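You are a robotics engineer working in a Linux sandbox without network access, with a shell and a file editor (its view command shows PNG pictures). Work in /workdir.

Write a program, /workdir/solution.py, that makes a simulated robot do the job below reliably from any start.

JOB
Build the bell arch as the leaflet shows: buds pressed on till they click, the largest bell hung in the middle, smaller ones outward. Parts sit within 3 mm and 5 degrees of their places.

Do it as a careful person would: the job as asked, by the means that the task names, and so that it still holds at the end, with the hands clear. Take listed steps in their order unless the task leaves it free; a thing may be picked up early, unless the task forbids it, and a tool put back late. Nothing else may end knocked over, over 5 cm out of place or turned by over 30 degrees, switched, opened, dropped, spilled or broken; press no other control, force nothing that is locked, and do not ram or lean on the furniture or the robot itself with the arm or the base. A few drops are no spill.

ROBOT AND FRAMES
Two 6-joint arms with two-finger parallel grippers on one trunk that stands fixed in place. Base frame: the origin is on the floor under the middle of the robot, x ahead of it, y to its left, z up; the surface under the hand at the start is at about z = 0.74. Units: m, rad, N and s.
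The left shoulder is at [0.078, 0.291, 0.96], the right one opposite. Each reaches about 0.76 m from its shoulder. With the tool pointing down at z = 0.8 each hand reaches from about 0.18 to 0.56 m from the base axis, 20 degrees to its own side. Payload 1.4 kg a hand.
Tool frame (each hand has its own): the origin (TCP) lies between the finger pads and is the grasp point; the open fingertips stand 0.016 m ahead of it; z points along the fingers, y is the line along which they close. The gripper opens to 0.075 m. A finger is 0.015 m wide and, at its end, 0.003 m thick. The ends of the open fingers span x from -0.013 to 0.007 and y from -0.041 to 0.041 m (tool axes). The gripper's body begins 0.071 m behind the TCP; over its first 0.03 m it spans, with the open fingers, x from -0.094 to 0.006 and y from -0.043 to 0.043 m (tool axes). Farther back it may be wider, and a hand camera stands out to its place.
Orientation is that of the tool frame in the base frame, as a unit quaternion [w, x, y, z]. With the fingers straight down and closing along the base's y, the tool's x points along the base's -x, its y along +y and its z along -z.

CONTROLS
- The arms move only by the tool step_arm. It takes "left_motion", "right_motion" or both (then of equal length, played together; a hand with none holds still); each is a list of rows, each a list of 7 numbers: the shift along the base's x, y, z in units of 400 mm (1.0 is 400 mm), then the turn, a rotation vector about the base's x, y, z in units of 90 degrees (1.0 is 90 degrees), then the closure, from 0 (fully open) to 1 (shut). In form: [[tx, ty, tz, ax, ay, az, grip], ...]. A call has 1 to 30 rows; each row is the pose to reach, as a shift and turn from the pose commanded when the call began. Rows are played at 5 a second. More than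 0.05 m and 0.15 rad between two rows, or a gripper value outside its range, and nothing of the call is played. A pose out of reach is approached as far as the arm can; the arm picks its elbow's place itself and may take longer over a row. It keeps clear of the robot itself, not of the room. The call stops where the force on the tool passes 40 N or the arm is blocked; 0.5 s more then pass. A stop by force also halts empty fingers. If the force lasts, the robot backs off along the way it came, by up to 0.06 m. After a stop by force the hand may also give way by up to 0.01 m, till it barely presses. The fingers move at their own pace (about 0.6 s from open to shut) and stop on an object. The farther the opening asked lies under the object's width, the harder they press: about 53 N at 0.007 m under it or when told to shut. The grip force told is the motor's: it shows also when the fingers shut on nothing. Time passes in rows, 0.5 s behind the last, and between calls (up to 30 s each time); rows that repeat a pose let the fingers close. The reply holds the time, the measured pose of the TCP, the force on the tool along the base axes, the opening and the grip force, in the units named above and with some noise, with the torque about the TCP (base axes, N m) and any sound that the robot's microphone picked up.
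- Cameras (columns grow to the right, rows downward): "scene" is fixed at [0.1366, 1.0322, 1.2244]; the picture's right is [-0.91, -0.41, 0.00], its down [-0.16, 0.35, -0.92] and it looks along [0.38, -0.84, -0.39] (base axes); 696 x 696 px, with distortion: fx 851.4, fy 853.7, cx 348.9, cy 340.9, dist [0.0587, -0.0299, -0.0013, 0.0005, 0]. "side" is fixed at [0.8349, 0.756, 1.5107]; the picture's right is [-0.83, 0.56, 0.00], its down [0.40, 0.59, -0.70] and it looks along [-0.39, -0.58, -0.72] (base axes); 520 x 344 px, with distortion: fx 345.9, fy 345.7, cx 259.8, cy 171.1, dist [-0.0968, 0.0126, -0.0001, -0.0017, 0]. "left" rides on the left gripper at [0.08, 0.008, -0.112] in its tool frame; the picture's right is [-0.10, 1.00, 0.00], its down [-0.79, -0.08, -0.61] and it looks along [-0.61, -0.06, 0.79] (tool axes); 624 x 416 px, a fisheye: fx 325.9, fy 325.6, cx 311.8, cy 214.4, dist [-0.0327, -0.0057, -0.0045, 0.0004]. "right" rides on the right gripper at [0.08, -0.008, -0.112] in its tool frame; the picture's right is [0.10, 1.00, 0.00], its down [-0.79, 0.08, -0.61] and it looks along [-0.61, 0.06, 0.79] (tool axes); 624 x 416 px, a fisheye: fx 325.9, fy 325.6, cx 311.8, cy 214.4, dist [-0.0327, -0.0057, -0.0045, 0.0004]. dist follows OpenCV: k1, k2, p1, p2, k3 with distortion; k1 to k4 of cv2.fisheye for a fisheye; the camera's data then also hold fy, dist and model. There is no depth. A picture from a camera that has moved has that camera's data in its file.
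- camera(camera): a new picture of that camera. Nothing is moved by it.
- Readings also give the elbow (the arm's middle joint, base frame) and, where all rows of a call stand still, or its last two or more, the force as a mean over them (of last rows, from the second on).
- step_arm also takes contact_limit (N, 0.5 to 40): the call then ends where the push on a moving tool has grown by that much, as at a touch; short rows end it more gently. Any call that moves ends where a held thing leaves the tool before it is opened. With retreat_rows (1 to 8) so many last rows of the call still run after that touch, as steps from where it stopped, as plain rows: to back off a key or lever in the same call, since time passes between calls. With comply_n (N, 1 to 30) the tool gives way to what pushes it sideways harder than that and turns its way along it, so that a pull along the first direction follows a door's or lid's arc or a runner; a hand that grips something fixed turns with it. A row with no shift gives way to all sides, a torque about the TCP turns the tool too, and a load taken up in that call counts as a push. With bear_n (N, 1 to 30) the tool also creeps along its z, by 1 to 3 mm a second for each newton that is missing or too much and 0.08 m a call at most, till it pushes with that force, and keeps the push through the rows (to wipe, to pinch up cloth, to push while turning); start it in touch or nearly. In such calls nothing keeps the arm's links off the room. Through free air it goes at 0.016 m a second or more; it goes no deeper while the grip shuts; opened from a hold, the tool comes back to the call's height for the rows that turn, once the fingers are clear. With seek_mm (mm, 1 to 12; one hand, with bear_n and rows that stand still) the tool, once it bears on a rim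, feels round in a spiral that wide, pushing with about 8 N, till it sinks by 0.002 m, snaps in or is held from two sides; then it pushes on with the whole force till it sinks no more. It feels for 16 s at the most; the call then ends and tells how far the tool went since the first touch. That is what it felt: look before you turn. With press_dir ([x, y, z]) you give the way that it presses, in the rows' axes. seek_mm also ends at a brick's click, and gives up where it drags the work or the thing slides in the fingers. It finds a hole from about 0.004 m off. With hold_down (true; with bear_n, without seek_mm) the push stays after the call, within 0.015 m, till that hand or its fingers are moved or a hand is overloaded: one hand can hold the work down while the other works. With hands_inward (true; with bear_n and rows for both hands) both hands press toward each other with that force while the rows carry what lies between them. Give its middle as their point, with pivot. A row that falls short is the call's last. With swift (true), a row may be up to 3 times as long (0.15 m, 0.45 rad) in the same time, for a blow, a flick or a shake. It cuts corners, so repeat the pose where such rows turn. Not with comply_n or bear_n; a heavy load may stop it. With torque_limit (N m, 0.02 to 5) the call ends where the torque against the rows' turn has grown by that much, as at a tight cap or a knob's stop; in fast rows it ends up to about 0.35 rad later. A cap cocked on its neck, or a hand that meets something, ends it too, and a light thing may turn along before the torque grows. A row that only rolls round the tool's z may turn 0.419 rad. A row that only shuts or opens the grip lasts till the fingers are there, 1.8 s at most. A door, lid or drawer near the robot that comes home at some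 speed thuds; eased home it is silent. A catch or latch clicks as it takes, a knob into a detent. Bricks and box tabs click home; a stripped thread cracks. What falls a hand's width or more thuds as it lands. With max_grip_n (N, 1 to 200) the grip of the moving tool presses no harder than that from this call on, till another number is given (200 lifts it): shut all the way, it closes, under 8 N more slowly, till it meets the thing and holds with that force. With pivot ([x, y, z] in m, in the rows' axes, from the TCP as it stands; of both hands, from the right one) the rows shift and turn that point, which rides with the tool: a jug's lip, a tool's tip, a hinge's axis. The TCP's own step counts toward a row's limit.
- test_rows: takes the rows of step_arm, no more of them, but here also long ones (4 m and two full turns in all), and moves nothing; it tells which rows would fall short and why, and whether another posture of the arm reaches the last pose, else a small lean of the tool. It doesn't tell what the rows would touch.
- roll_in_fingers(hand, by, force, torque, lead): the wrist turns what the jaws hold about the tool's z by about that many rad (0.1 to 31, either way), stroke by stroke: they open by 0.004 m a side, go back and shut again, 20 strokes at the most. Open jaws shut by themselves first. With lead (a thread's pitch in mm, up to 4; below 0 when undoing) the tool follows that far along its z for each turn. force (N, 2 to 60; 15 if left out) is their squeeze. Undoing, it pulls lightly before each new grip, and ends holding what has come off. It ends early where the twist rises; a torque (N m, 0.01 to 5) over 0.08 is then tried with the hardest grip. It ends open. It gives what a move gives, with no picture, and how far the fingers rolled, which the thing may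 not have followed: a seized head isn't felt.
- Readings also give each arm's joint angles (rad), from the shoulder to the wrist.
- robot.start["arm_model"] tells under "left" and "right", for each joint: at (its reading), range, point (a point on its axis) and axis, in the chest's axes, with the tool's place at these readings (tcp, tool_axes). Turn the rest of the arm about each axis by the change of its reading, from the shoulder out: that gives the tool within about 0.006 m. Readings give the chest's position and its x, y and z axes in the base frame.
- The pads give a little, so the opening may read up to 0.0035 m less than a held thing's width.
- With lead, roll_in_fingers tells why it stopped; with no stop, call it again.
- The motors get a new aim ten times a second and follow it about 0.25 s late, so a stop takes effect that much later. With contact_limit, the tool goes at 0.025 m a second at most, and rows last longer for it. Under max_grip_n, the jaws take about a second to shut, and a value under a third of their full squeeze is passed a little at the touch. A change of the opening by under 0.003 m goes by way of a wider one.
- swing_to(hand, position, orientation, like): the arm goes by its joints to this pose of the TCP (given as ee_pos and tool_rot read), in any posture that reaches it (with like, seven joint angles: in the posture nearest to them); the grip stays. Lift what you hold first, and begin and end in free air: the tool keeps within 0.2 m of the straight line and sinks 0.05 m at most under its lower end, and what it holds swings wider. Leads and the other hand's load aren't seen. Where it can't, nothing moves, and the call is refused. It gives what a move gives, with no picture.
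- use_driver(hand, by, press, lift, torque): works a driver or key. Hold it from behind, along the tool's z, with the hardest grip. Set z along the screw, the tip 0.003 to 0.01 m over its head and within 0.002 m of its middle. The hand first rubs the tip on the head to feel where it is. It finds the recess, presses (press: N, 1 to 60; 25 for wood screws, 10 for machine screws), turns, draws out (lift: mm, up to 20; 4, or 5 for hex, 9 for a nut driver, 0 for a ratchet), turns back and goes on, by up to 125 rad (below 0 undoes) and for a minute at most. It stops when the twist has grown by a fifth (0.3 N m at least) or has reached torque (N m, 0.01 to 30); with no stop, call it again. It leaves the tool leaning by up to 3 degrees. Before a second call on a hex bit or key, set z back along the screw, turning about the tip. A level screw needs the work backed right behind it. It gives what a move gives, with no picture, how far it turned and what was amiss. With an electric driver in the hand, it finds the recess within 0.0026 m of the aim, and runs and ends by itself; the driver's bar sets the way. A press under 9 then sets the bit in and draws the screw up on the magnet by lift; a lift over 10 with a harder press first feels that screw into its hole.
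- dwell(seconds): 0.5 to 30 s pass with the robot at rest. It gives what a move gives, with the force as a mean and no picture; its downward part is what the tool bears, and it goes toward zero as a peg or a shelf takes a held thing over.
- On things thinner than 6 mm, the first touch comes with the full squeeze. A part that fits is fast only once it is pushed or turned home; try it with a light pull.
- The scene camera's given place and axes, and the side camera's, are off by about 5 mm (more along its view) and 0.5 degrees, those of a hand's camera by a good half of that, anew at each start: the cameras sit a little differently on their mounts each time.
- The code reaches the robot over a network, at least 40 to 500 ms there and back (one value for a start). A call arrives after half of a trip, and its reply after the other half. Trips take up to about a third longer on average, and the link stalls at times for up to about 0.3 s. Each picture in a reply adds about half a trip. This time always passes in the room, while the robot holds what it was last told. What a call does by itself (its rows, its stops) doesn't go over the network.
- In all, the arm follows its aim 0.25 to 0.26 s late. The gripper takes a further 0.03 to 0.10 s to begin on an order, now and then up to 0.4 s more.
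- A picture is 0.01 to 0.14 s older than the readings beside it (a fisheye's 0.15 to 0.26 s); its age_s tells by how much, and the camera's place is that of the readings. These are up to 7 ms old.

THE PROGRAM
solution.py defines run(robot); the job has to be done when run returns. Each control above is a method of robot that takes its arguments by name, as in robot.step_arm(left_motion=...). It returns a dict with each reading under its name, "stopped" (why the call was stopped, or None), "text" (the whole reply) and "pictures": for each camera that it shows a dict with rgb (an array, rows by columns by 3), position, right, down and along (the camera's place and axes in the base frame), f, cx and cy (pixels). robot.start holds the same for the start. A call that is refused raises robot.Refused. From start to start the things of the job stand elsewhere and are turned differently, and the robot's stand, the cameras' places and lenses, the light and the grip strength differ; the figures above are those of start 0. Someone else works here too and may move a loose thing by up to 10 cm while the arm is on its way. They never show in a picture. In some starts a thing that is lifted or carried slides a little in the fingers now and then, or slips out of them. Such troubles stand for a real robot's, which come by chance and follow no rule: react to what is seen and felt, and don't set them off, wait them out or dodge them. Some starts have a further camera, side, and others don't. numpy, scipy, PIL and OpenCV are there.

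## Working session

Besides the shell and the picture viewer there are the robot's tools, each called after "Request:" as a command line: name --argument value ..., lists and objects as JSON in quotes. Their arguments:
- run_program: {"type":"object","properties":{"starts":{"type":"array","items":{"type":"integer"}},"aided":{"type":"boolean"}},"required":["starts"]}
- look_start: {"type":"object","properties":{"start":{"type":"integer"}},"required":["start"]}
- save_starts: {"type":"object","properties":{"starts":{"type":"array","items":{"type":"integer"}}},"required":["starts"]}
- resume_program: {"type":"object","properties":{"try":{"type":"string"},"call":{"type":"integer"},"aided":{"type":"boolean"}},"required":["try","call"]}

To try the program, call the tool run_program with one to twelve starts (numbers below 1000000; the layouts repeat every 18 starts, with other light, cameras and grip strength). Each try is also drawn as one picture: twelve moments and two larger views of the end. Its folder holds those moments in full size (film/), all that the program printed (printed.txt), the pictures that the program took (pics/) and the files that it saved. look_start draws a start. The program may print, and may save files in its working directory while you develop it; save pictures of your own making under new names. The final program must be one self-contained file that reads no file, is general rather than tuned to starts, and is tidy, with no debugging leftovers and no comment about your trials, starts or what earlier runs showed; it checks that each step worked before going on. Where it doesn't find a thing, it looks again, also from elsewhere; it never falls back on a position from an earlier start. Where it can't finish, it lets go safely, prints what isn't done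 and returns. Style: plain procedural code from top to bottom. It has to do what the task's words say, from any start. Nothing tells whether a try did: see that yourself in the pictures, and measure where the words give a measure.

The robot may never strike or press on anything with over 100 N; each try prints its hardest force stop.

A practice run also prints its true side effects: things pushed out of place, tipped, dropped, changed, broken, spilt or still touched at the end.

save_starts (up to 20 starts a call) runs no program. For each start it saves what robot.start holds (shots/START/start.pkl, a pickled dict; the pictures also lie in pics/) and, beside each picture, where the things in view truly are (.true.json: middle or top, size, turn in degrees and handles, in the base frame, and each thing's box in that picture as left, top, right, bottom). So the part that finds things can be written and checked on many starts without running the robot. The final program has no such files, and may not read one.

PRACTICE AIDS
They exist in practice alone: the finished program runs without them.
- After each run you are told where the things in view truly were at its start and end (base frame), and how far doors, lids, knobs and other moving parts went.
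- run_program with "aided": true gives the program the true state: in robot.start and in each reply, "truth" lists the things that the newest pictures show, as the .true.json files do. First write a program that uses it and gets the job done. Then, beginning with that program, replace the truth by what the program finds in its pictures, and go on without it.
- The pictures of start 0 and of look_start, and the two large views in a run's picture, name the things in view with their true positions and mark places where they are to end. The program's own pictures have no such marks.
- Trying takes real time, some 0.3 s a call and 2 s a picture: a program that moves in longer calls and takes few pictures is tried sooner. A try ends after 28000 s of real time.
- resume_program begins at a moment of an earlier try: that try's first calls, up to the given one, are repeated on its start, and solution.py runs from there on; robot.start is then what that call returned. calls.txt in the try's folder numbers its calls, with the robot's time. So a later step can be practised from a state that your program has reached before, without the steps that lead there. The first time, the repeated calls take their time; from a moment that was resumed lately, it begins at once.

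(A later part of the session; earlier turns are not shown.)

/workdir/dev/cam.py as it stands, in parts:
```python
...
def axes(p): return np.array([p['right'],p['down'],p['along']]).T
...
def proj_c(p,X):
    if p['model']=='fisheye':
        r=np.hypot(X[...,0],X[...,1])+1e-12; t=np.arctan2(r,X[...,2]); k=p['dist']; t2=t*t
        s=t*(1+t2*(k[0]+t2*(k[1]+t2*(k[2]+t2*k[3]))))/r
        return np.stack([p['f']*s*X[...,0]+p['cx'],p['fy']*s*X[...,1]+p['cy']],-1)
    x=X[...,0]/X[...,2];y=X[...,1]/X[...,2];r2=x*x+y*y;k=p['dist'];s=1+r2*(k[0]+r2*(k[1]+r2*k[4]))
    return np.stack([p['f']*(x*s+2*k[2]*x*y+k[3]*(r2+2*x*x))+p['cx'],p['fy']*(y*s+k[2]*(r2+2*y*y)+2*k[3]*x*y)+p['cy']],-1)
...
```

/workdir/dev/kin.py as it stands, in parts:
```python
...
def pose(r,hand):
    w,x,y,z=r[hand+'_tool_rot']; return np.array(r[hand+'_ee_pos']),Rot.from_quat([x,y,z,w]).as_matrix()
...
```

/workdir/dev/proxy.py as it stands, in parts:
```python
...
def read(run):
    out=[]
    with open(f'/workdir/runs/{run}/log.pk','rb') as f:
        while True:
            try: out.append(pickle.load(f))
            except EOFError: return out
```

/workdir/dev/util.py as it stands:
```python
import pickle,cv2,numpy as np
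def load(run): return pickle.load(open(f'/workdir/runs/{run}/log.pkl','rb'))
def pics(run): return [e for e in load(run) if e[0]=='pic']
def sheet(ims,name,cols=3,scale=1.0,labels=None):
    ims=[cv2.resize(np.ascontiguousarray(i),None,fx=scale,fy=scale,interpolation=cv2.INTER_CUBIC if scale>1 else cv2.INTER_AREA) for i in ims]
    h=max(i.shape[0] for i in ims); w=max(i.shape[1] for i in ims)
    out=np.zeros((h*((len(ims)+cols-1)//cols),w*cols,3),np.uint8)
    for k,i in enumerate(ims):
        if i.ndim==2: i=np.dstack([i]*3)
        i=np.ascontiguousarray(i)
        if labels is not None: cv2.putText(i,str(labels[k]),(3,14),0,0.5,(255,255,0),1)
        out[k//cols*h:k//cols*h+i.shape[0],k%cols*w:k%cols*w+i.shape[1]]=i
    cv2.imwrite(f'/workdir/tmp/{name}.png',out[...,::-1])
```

View /workdir/tmp/a.png

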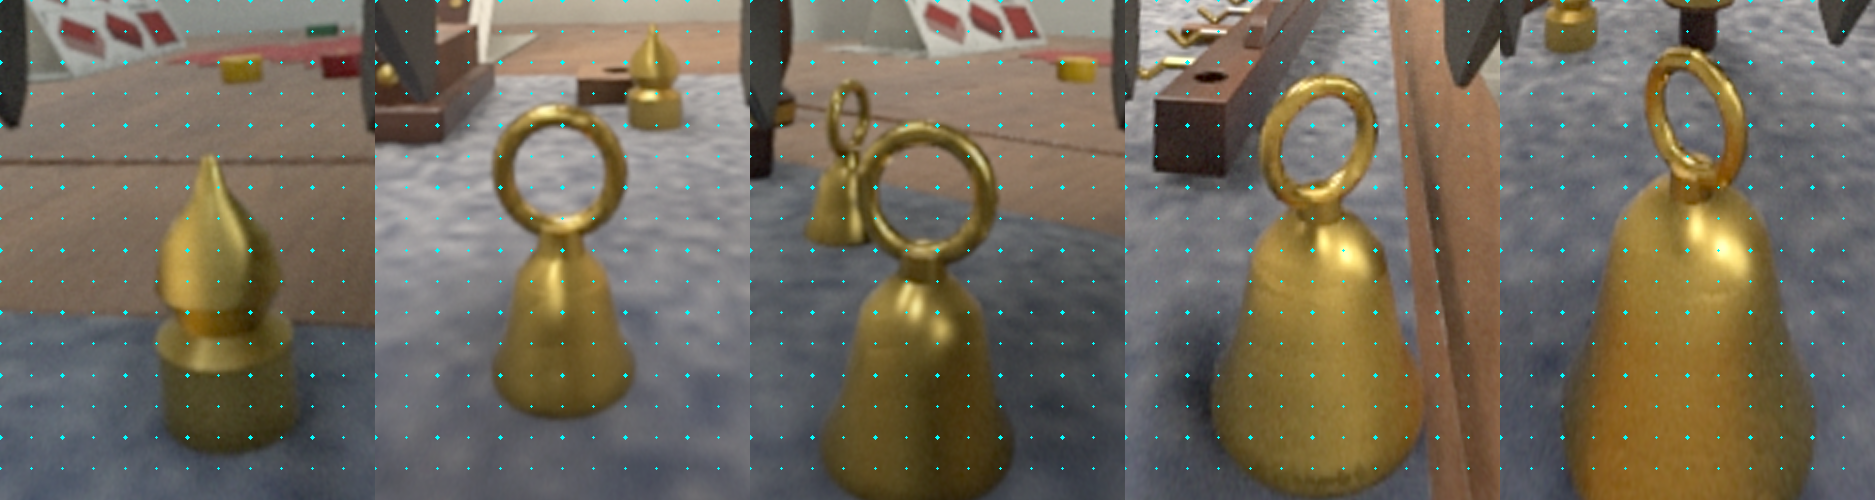

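View /workdir/tmp/b.png

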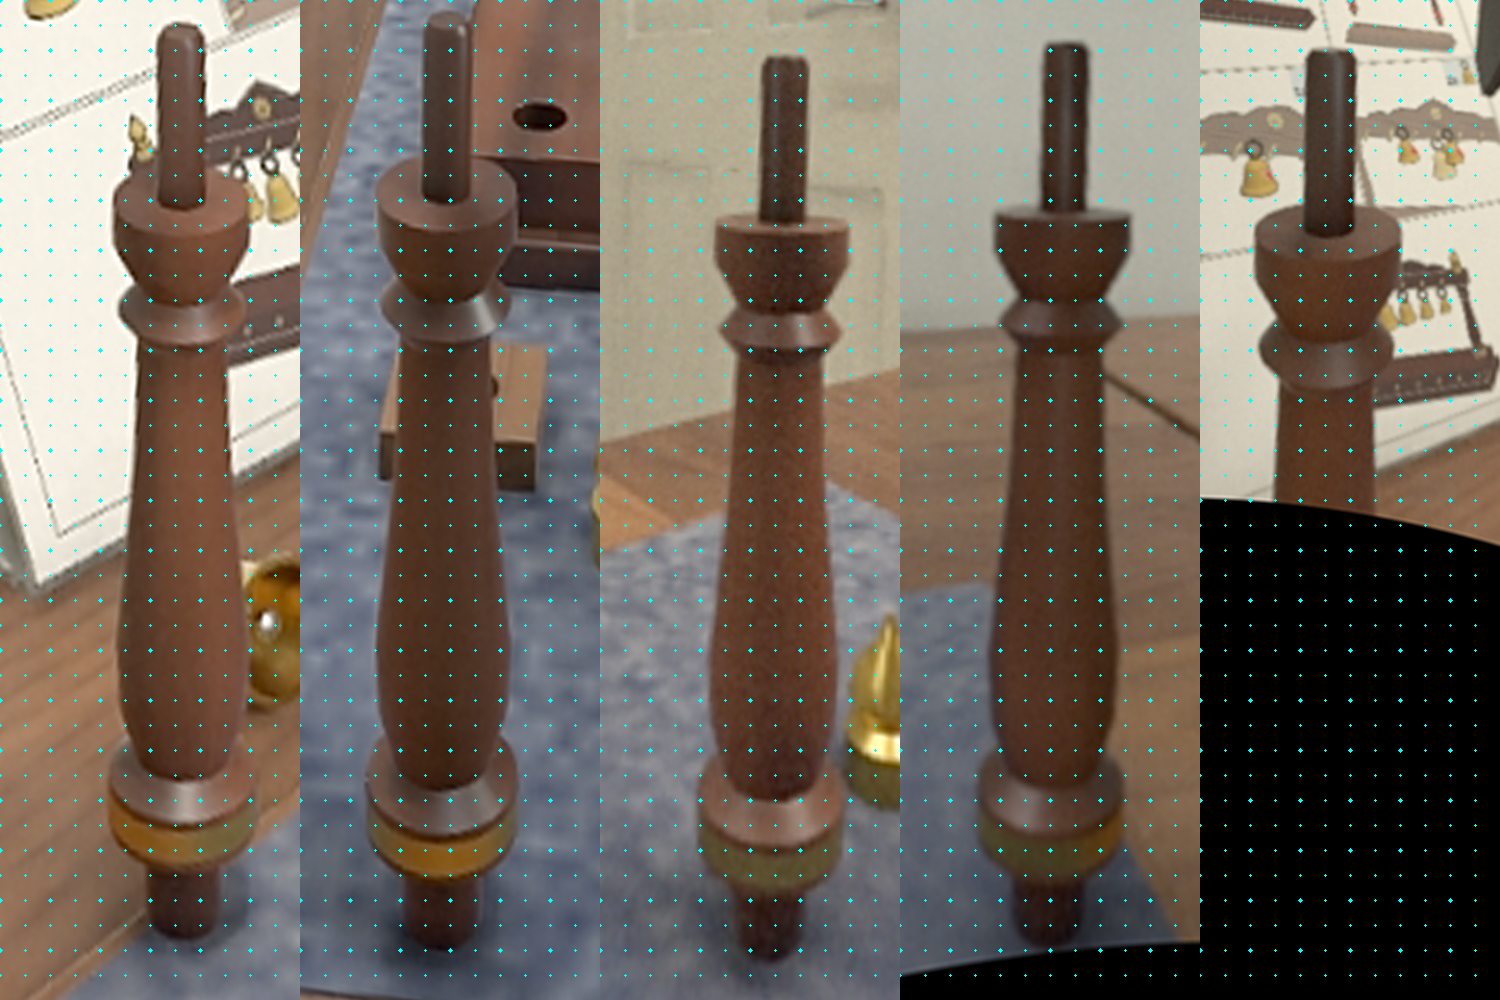

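```bash
cd /workdir/dev
cat > ortho.py <<'E'
from util import *; from cam import *; from kin import *
name='003_start9'
P=[e for e in pics(name) if e[1] in SIGN]; B=pickle.load(open(f'/workdir/tmp/ba_{name}.pkl','rb'))
X=B['X']; print(np.histogram(X[:,2],np.arange(0.73,0.81,0.003))[0])
def ortho(ks,o,e1,e2,a0,a1,b0,b1,res,step=10):
    a,b=np.meshgrid(np.arange(a0,a1,res),np.arange(b0,b1,res)); W=np.array(o)+(a[...,None]*np.array(e1)+b[...,None]*np.array(e2))/1000
    acc=0;ws=1e-12
    for k in ks:
        p=P[k][2]; D=W-B['C'][k]; uv=proj_c(p,D@B['R'][k]).astype(np.float32)
        im=cv2.remap((255*(p['rgb']/255.)**0.7).astype(np.float32),uv[...,0],uv[...,1],cv2.INTER_CUBIC)
        w=(0.2/np.linalg.norm(D,axis=2))**8*~((uv[...,1]>170)|(uv[...,1]<2)|(np.hypot(uv[...,0]-312,uv[...,1]-214)>310))
        acc=acc+im*w[...,None]; ws=ws+w
    im=(acc/ws[...,None]).clip(0,255).astype(np.uint8)
    for x in range(a0,a1,step):
        for y in range(b0,b1,step): cv2.circle(im,(int((x-a0)/res),int((y-b0)/res)),(0 if x%50 or y%50 else 2),(0,255,255) if x and y else (255,0,0),-1)
    return im
ks=[k for k in range(44) if k not in(22,29,33)]
sheet([np.vstack([ortho(ks,(0.37,0.066,0.758),(0,1,0),(1,0,0),-450,450,-200,200,0.6),ortho(ks,(0.37,0.066,0.792),(0,1,0),(1,0,0),-450,450,-150,150,0.6)])],'a',1)
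p=pickle.load(open('../shots/15/start.pkl','rb'))['pictures']['scene']['rgb'];q=pickle.load(open('../shots/0/start.pkl','rb'))['pictures']['scene']['rgb']
r=pickle.load(open('../shots/12/start.pkl','rb'))['pictures']['scene']['rgb']
sheet([p[310:490,220:470],q[340:520,360:610],r[310:490,200:450]],'b',3,2.6)
E
python3 ortho.py
```

```text
[  6  14  24  33  52  45  31  51 272 376 132  65  51  36  59  48  39  44
  46  53  32  43  26  13  18  14]
```

View /workdir/tmp/a.png

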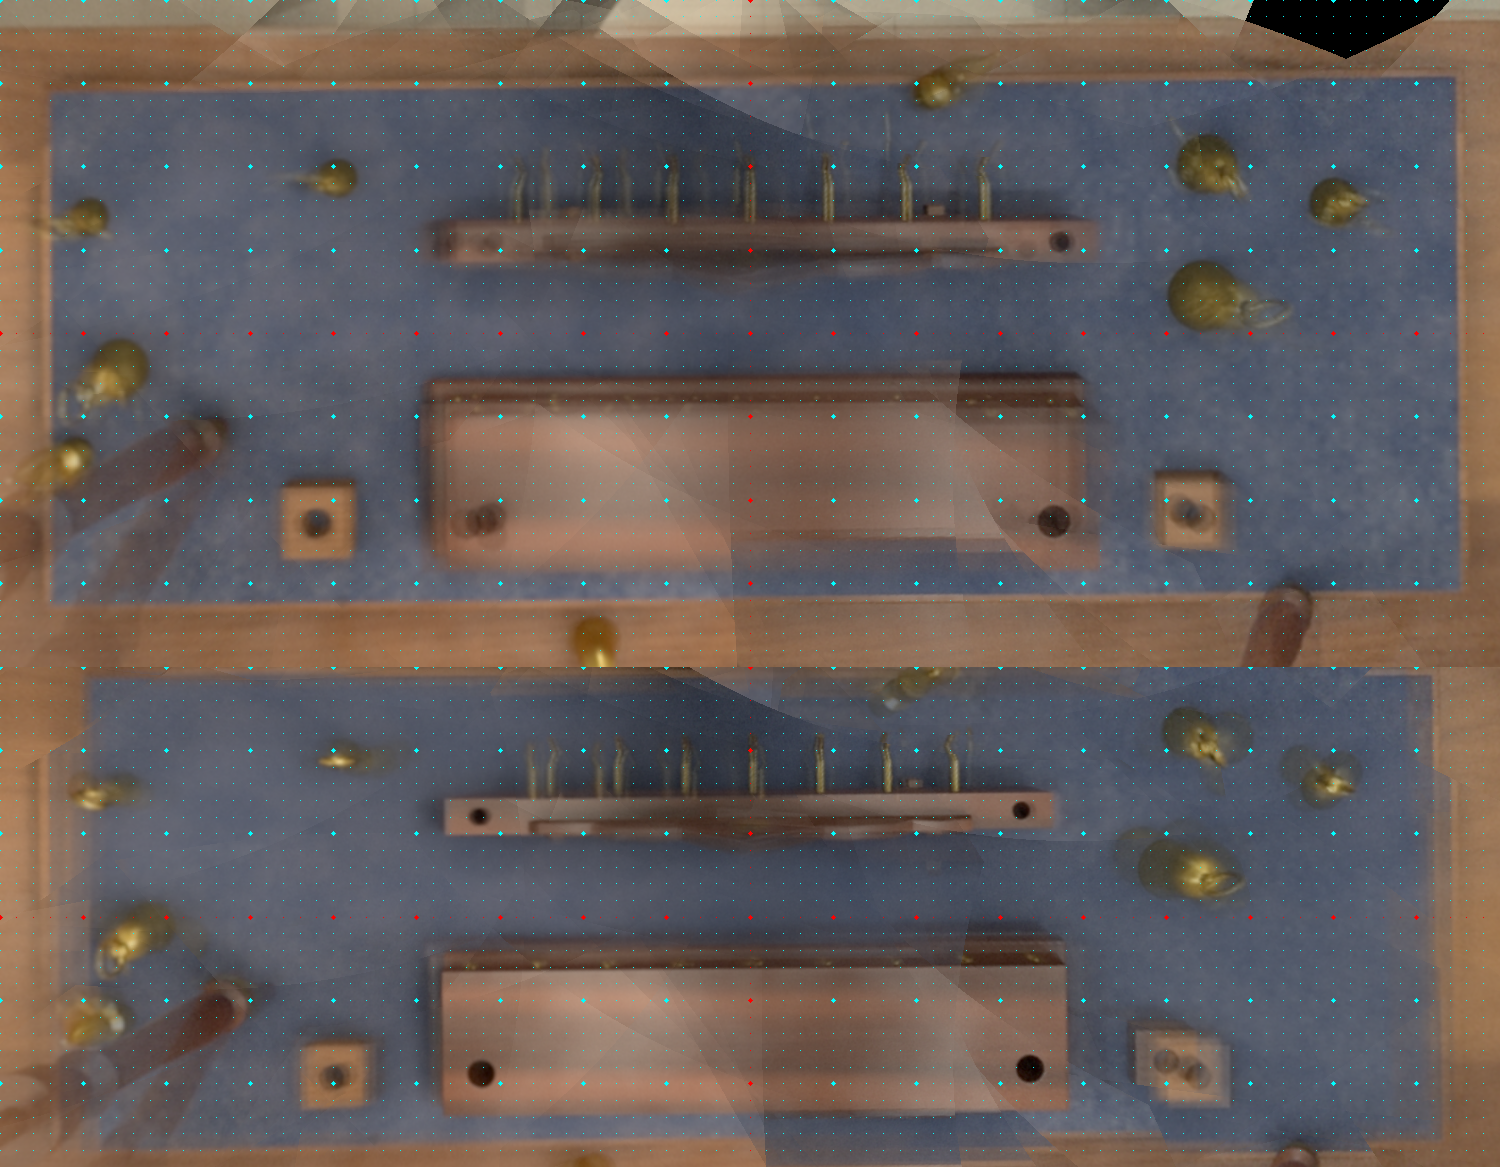

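View /workdir/tmp/b.png

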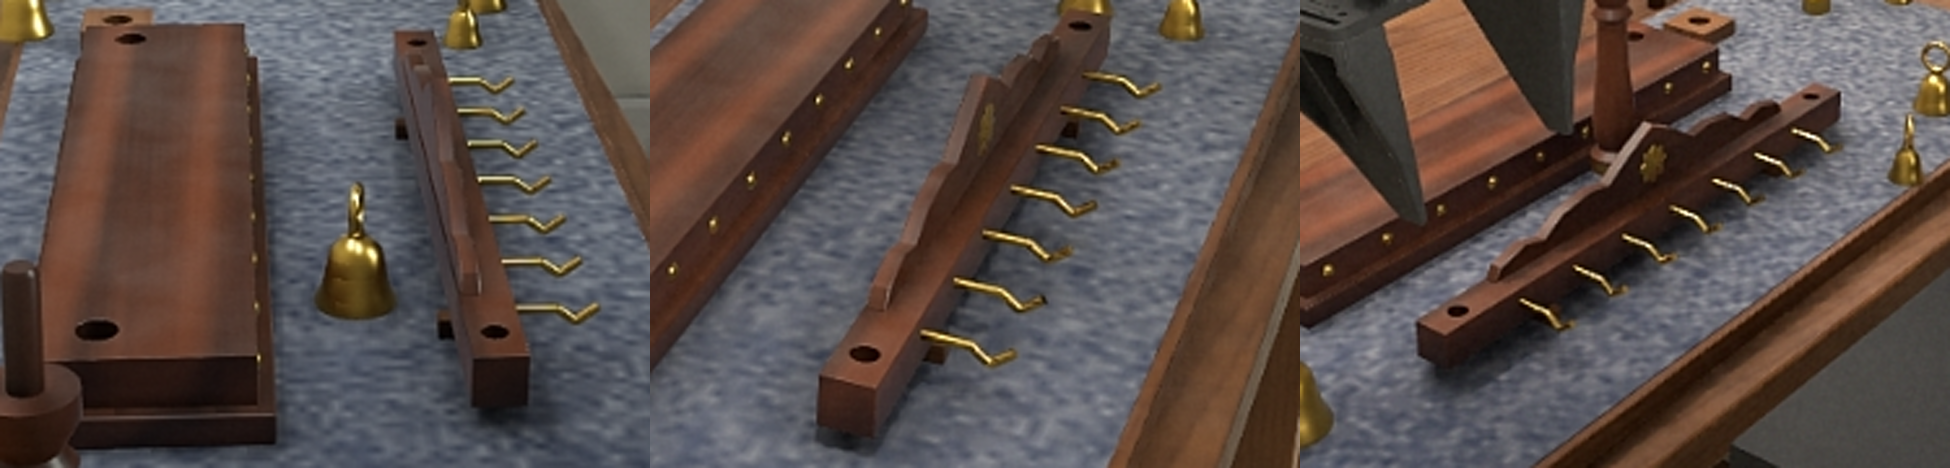

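```bash
cd /workdir/dev
python3 - <<'E'
from util import *
ims=[];lab=[]
for s in range(18):
    d=pickle.load(open(f'../shots/{s}/start.pkl','rb'))
    for c in ('left','right'):
        rgb=cv2.GaussianBlur(d['pictures'][c]['rgb'][:230].astype(np.float32),(0,0),1); ok=rgb.sum(2)>60
        l=np.log(rgb[ok]+4); a=l[:,0]-l[:,1]; b=l[:,1]-l[:,2]
        i=((1.3-b)*120).astype(int).clip(0,239); j=((a+0.4)*150).astype(int).clip(0,199)
        H=np.zeros((240,200)); np.add.at(H,(i,j),1); C=np.zeros((240,200,3)); np.add.at(C,(i,j),rgb[ok]/rgb[ok].max(1,keepdims=True))
        im=(C/(H[...,None]+1e-9)*(np.log1p(H)[...,None]/4+0.3).clip(0,1)*255).astype(np.uint8); im[156,::3]=90; im[::3,60]=90
        im[96,::6]=90; im[::6,135]=90
        ims.append(im); lab.append(f'{s}{c[0]}')
sheet(ims,'a',9,1,lab)
E
```

```text
(no output)
```

View /workdir/tmp/a.png

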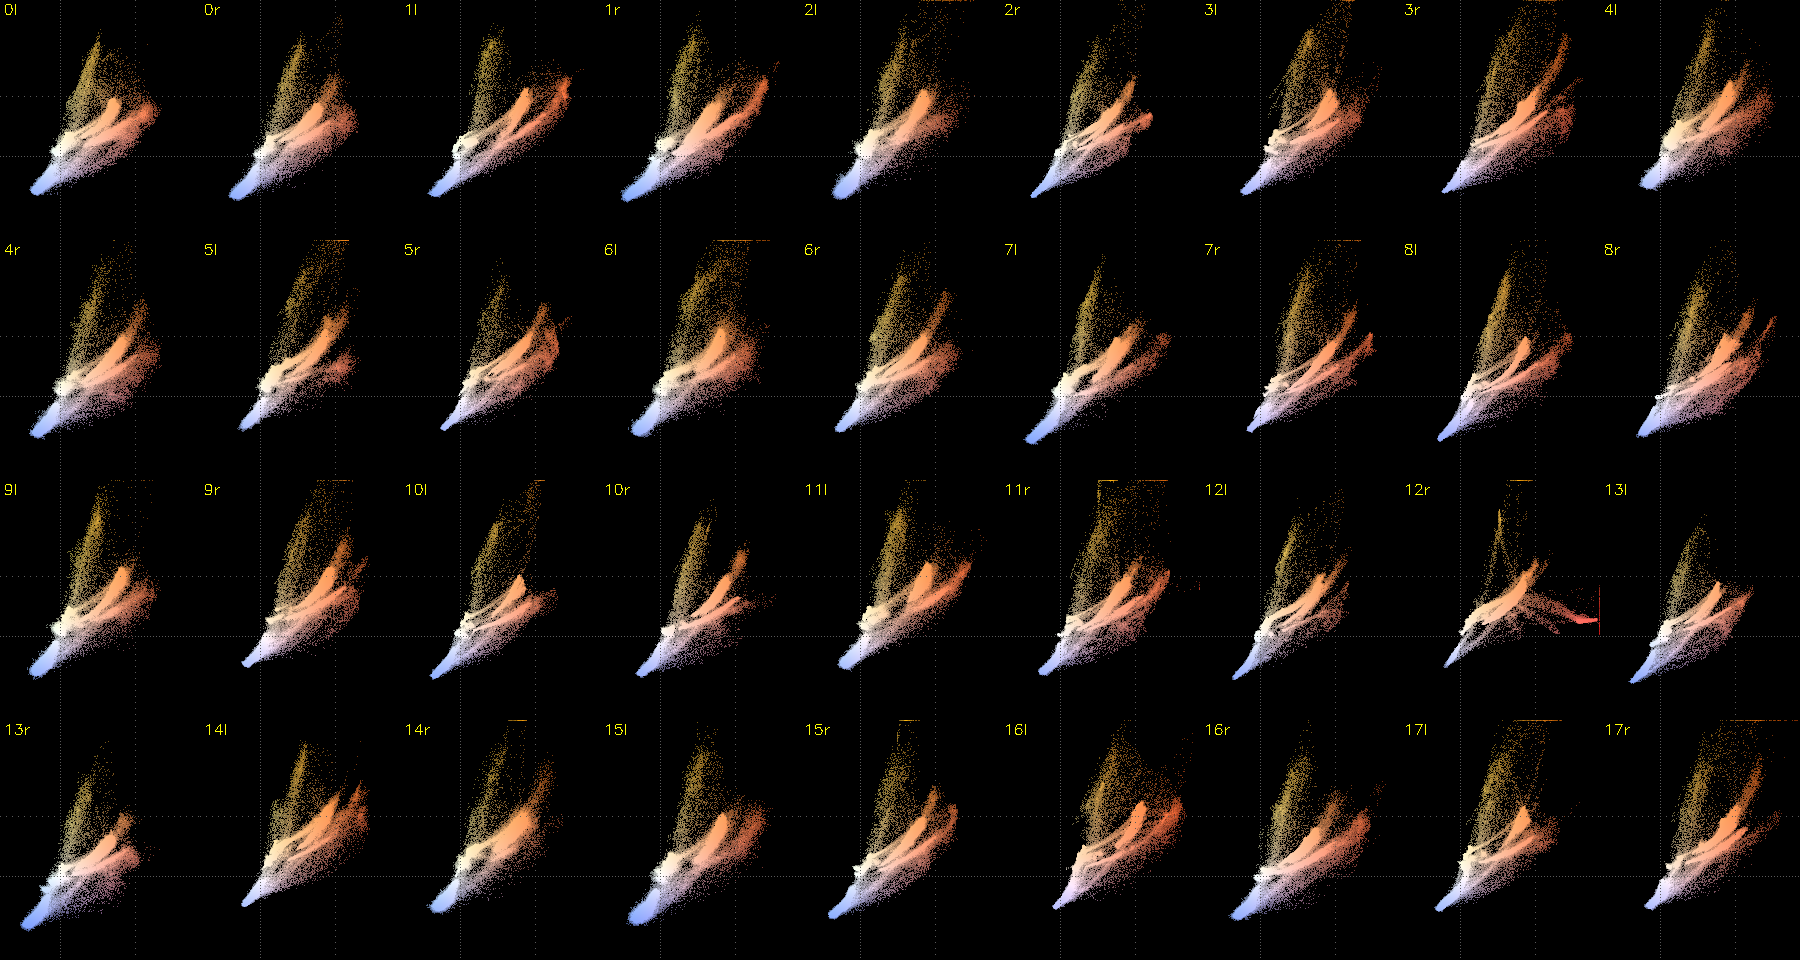

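```bash
cd /workdir/dev
python3 - <<'E'
from util import *; from cam import *; from kin import *; from proxy import read
np.set_printoptions(precision=2,suppress=True)
ims=[];lab=[]
def crop(p,r,h,g=0.55):
    t,R=pose(r,h); w=r[h+'_gripper_width']; K=4
    im=cv2.resize((255*(p['rgb']/255.)**g).astype(np.uint8),None,fx=K,fy=K,interpolation=cv2.INTER_CUBIC)
    for s in (1,-1):
        X=np.array([(7,0,16),(-7,0,16),(7,3,16),(7,0,0),(7,0,-20),(-7,0,0),(-13,0,0),(0,0,0)])*[1,s,1]/1000+[0,s*w/2,0]
        for u in proj_c(p,(X@R.T+t-p['position'])@axes(p)): cv2.circle(im,tuple(int(v) for v in (u+0.5)*K),3,(255,0,0),-1)
    return im[150*K:260*K,190*K:440*K], R.T@(p['position']-t)*1000
for s in (9,15,6,12):
    d=pickle.load(open(f'../shots/{s}/start.pkl','rb')); im,m=crop(d['pictures']['left'],d,'left'); ims.append(im); lab.append(f"{s} {m} {d['left_gripper_width']}")
for run in ('004_start5','004_start15'):
    L=read(run); k=[i for i,e in enumerate(L) if e[0]=='camera' and e[1]['camera']=='left']
    for i in k[1:3]:
        im,m=crop(L[i][2]['pictures']['left'],L[i-2][2],'left'); ims.append(im); lab.append(f"{run} {m} {L[i-2][2]['left_gripper_width']}")
sheet(ims,'a',2,0.8,lab)
E
```

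```text
(no output)
```

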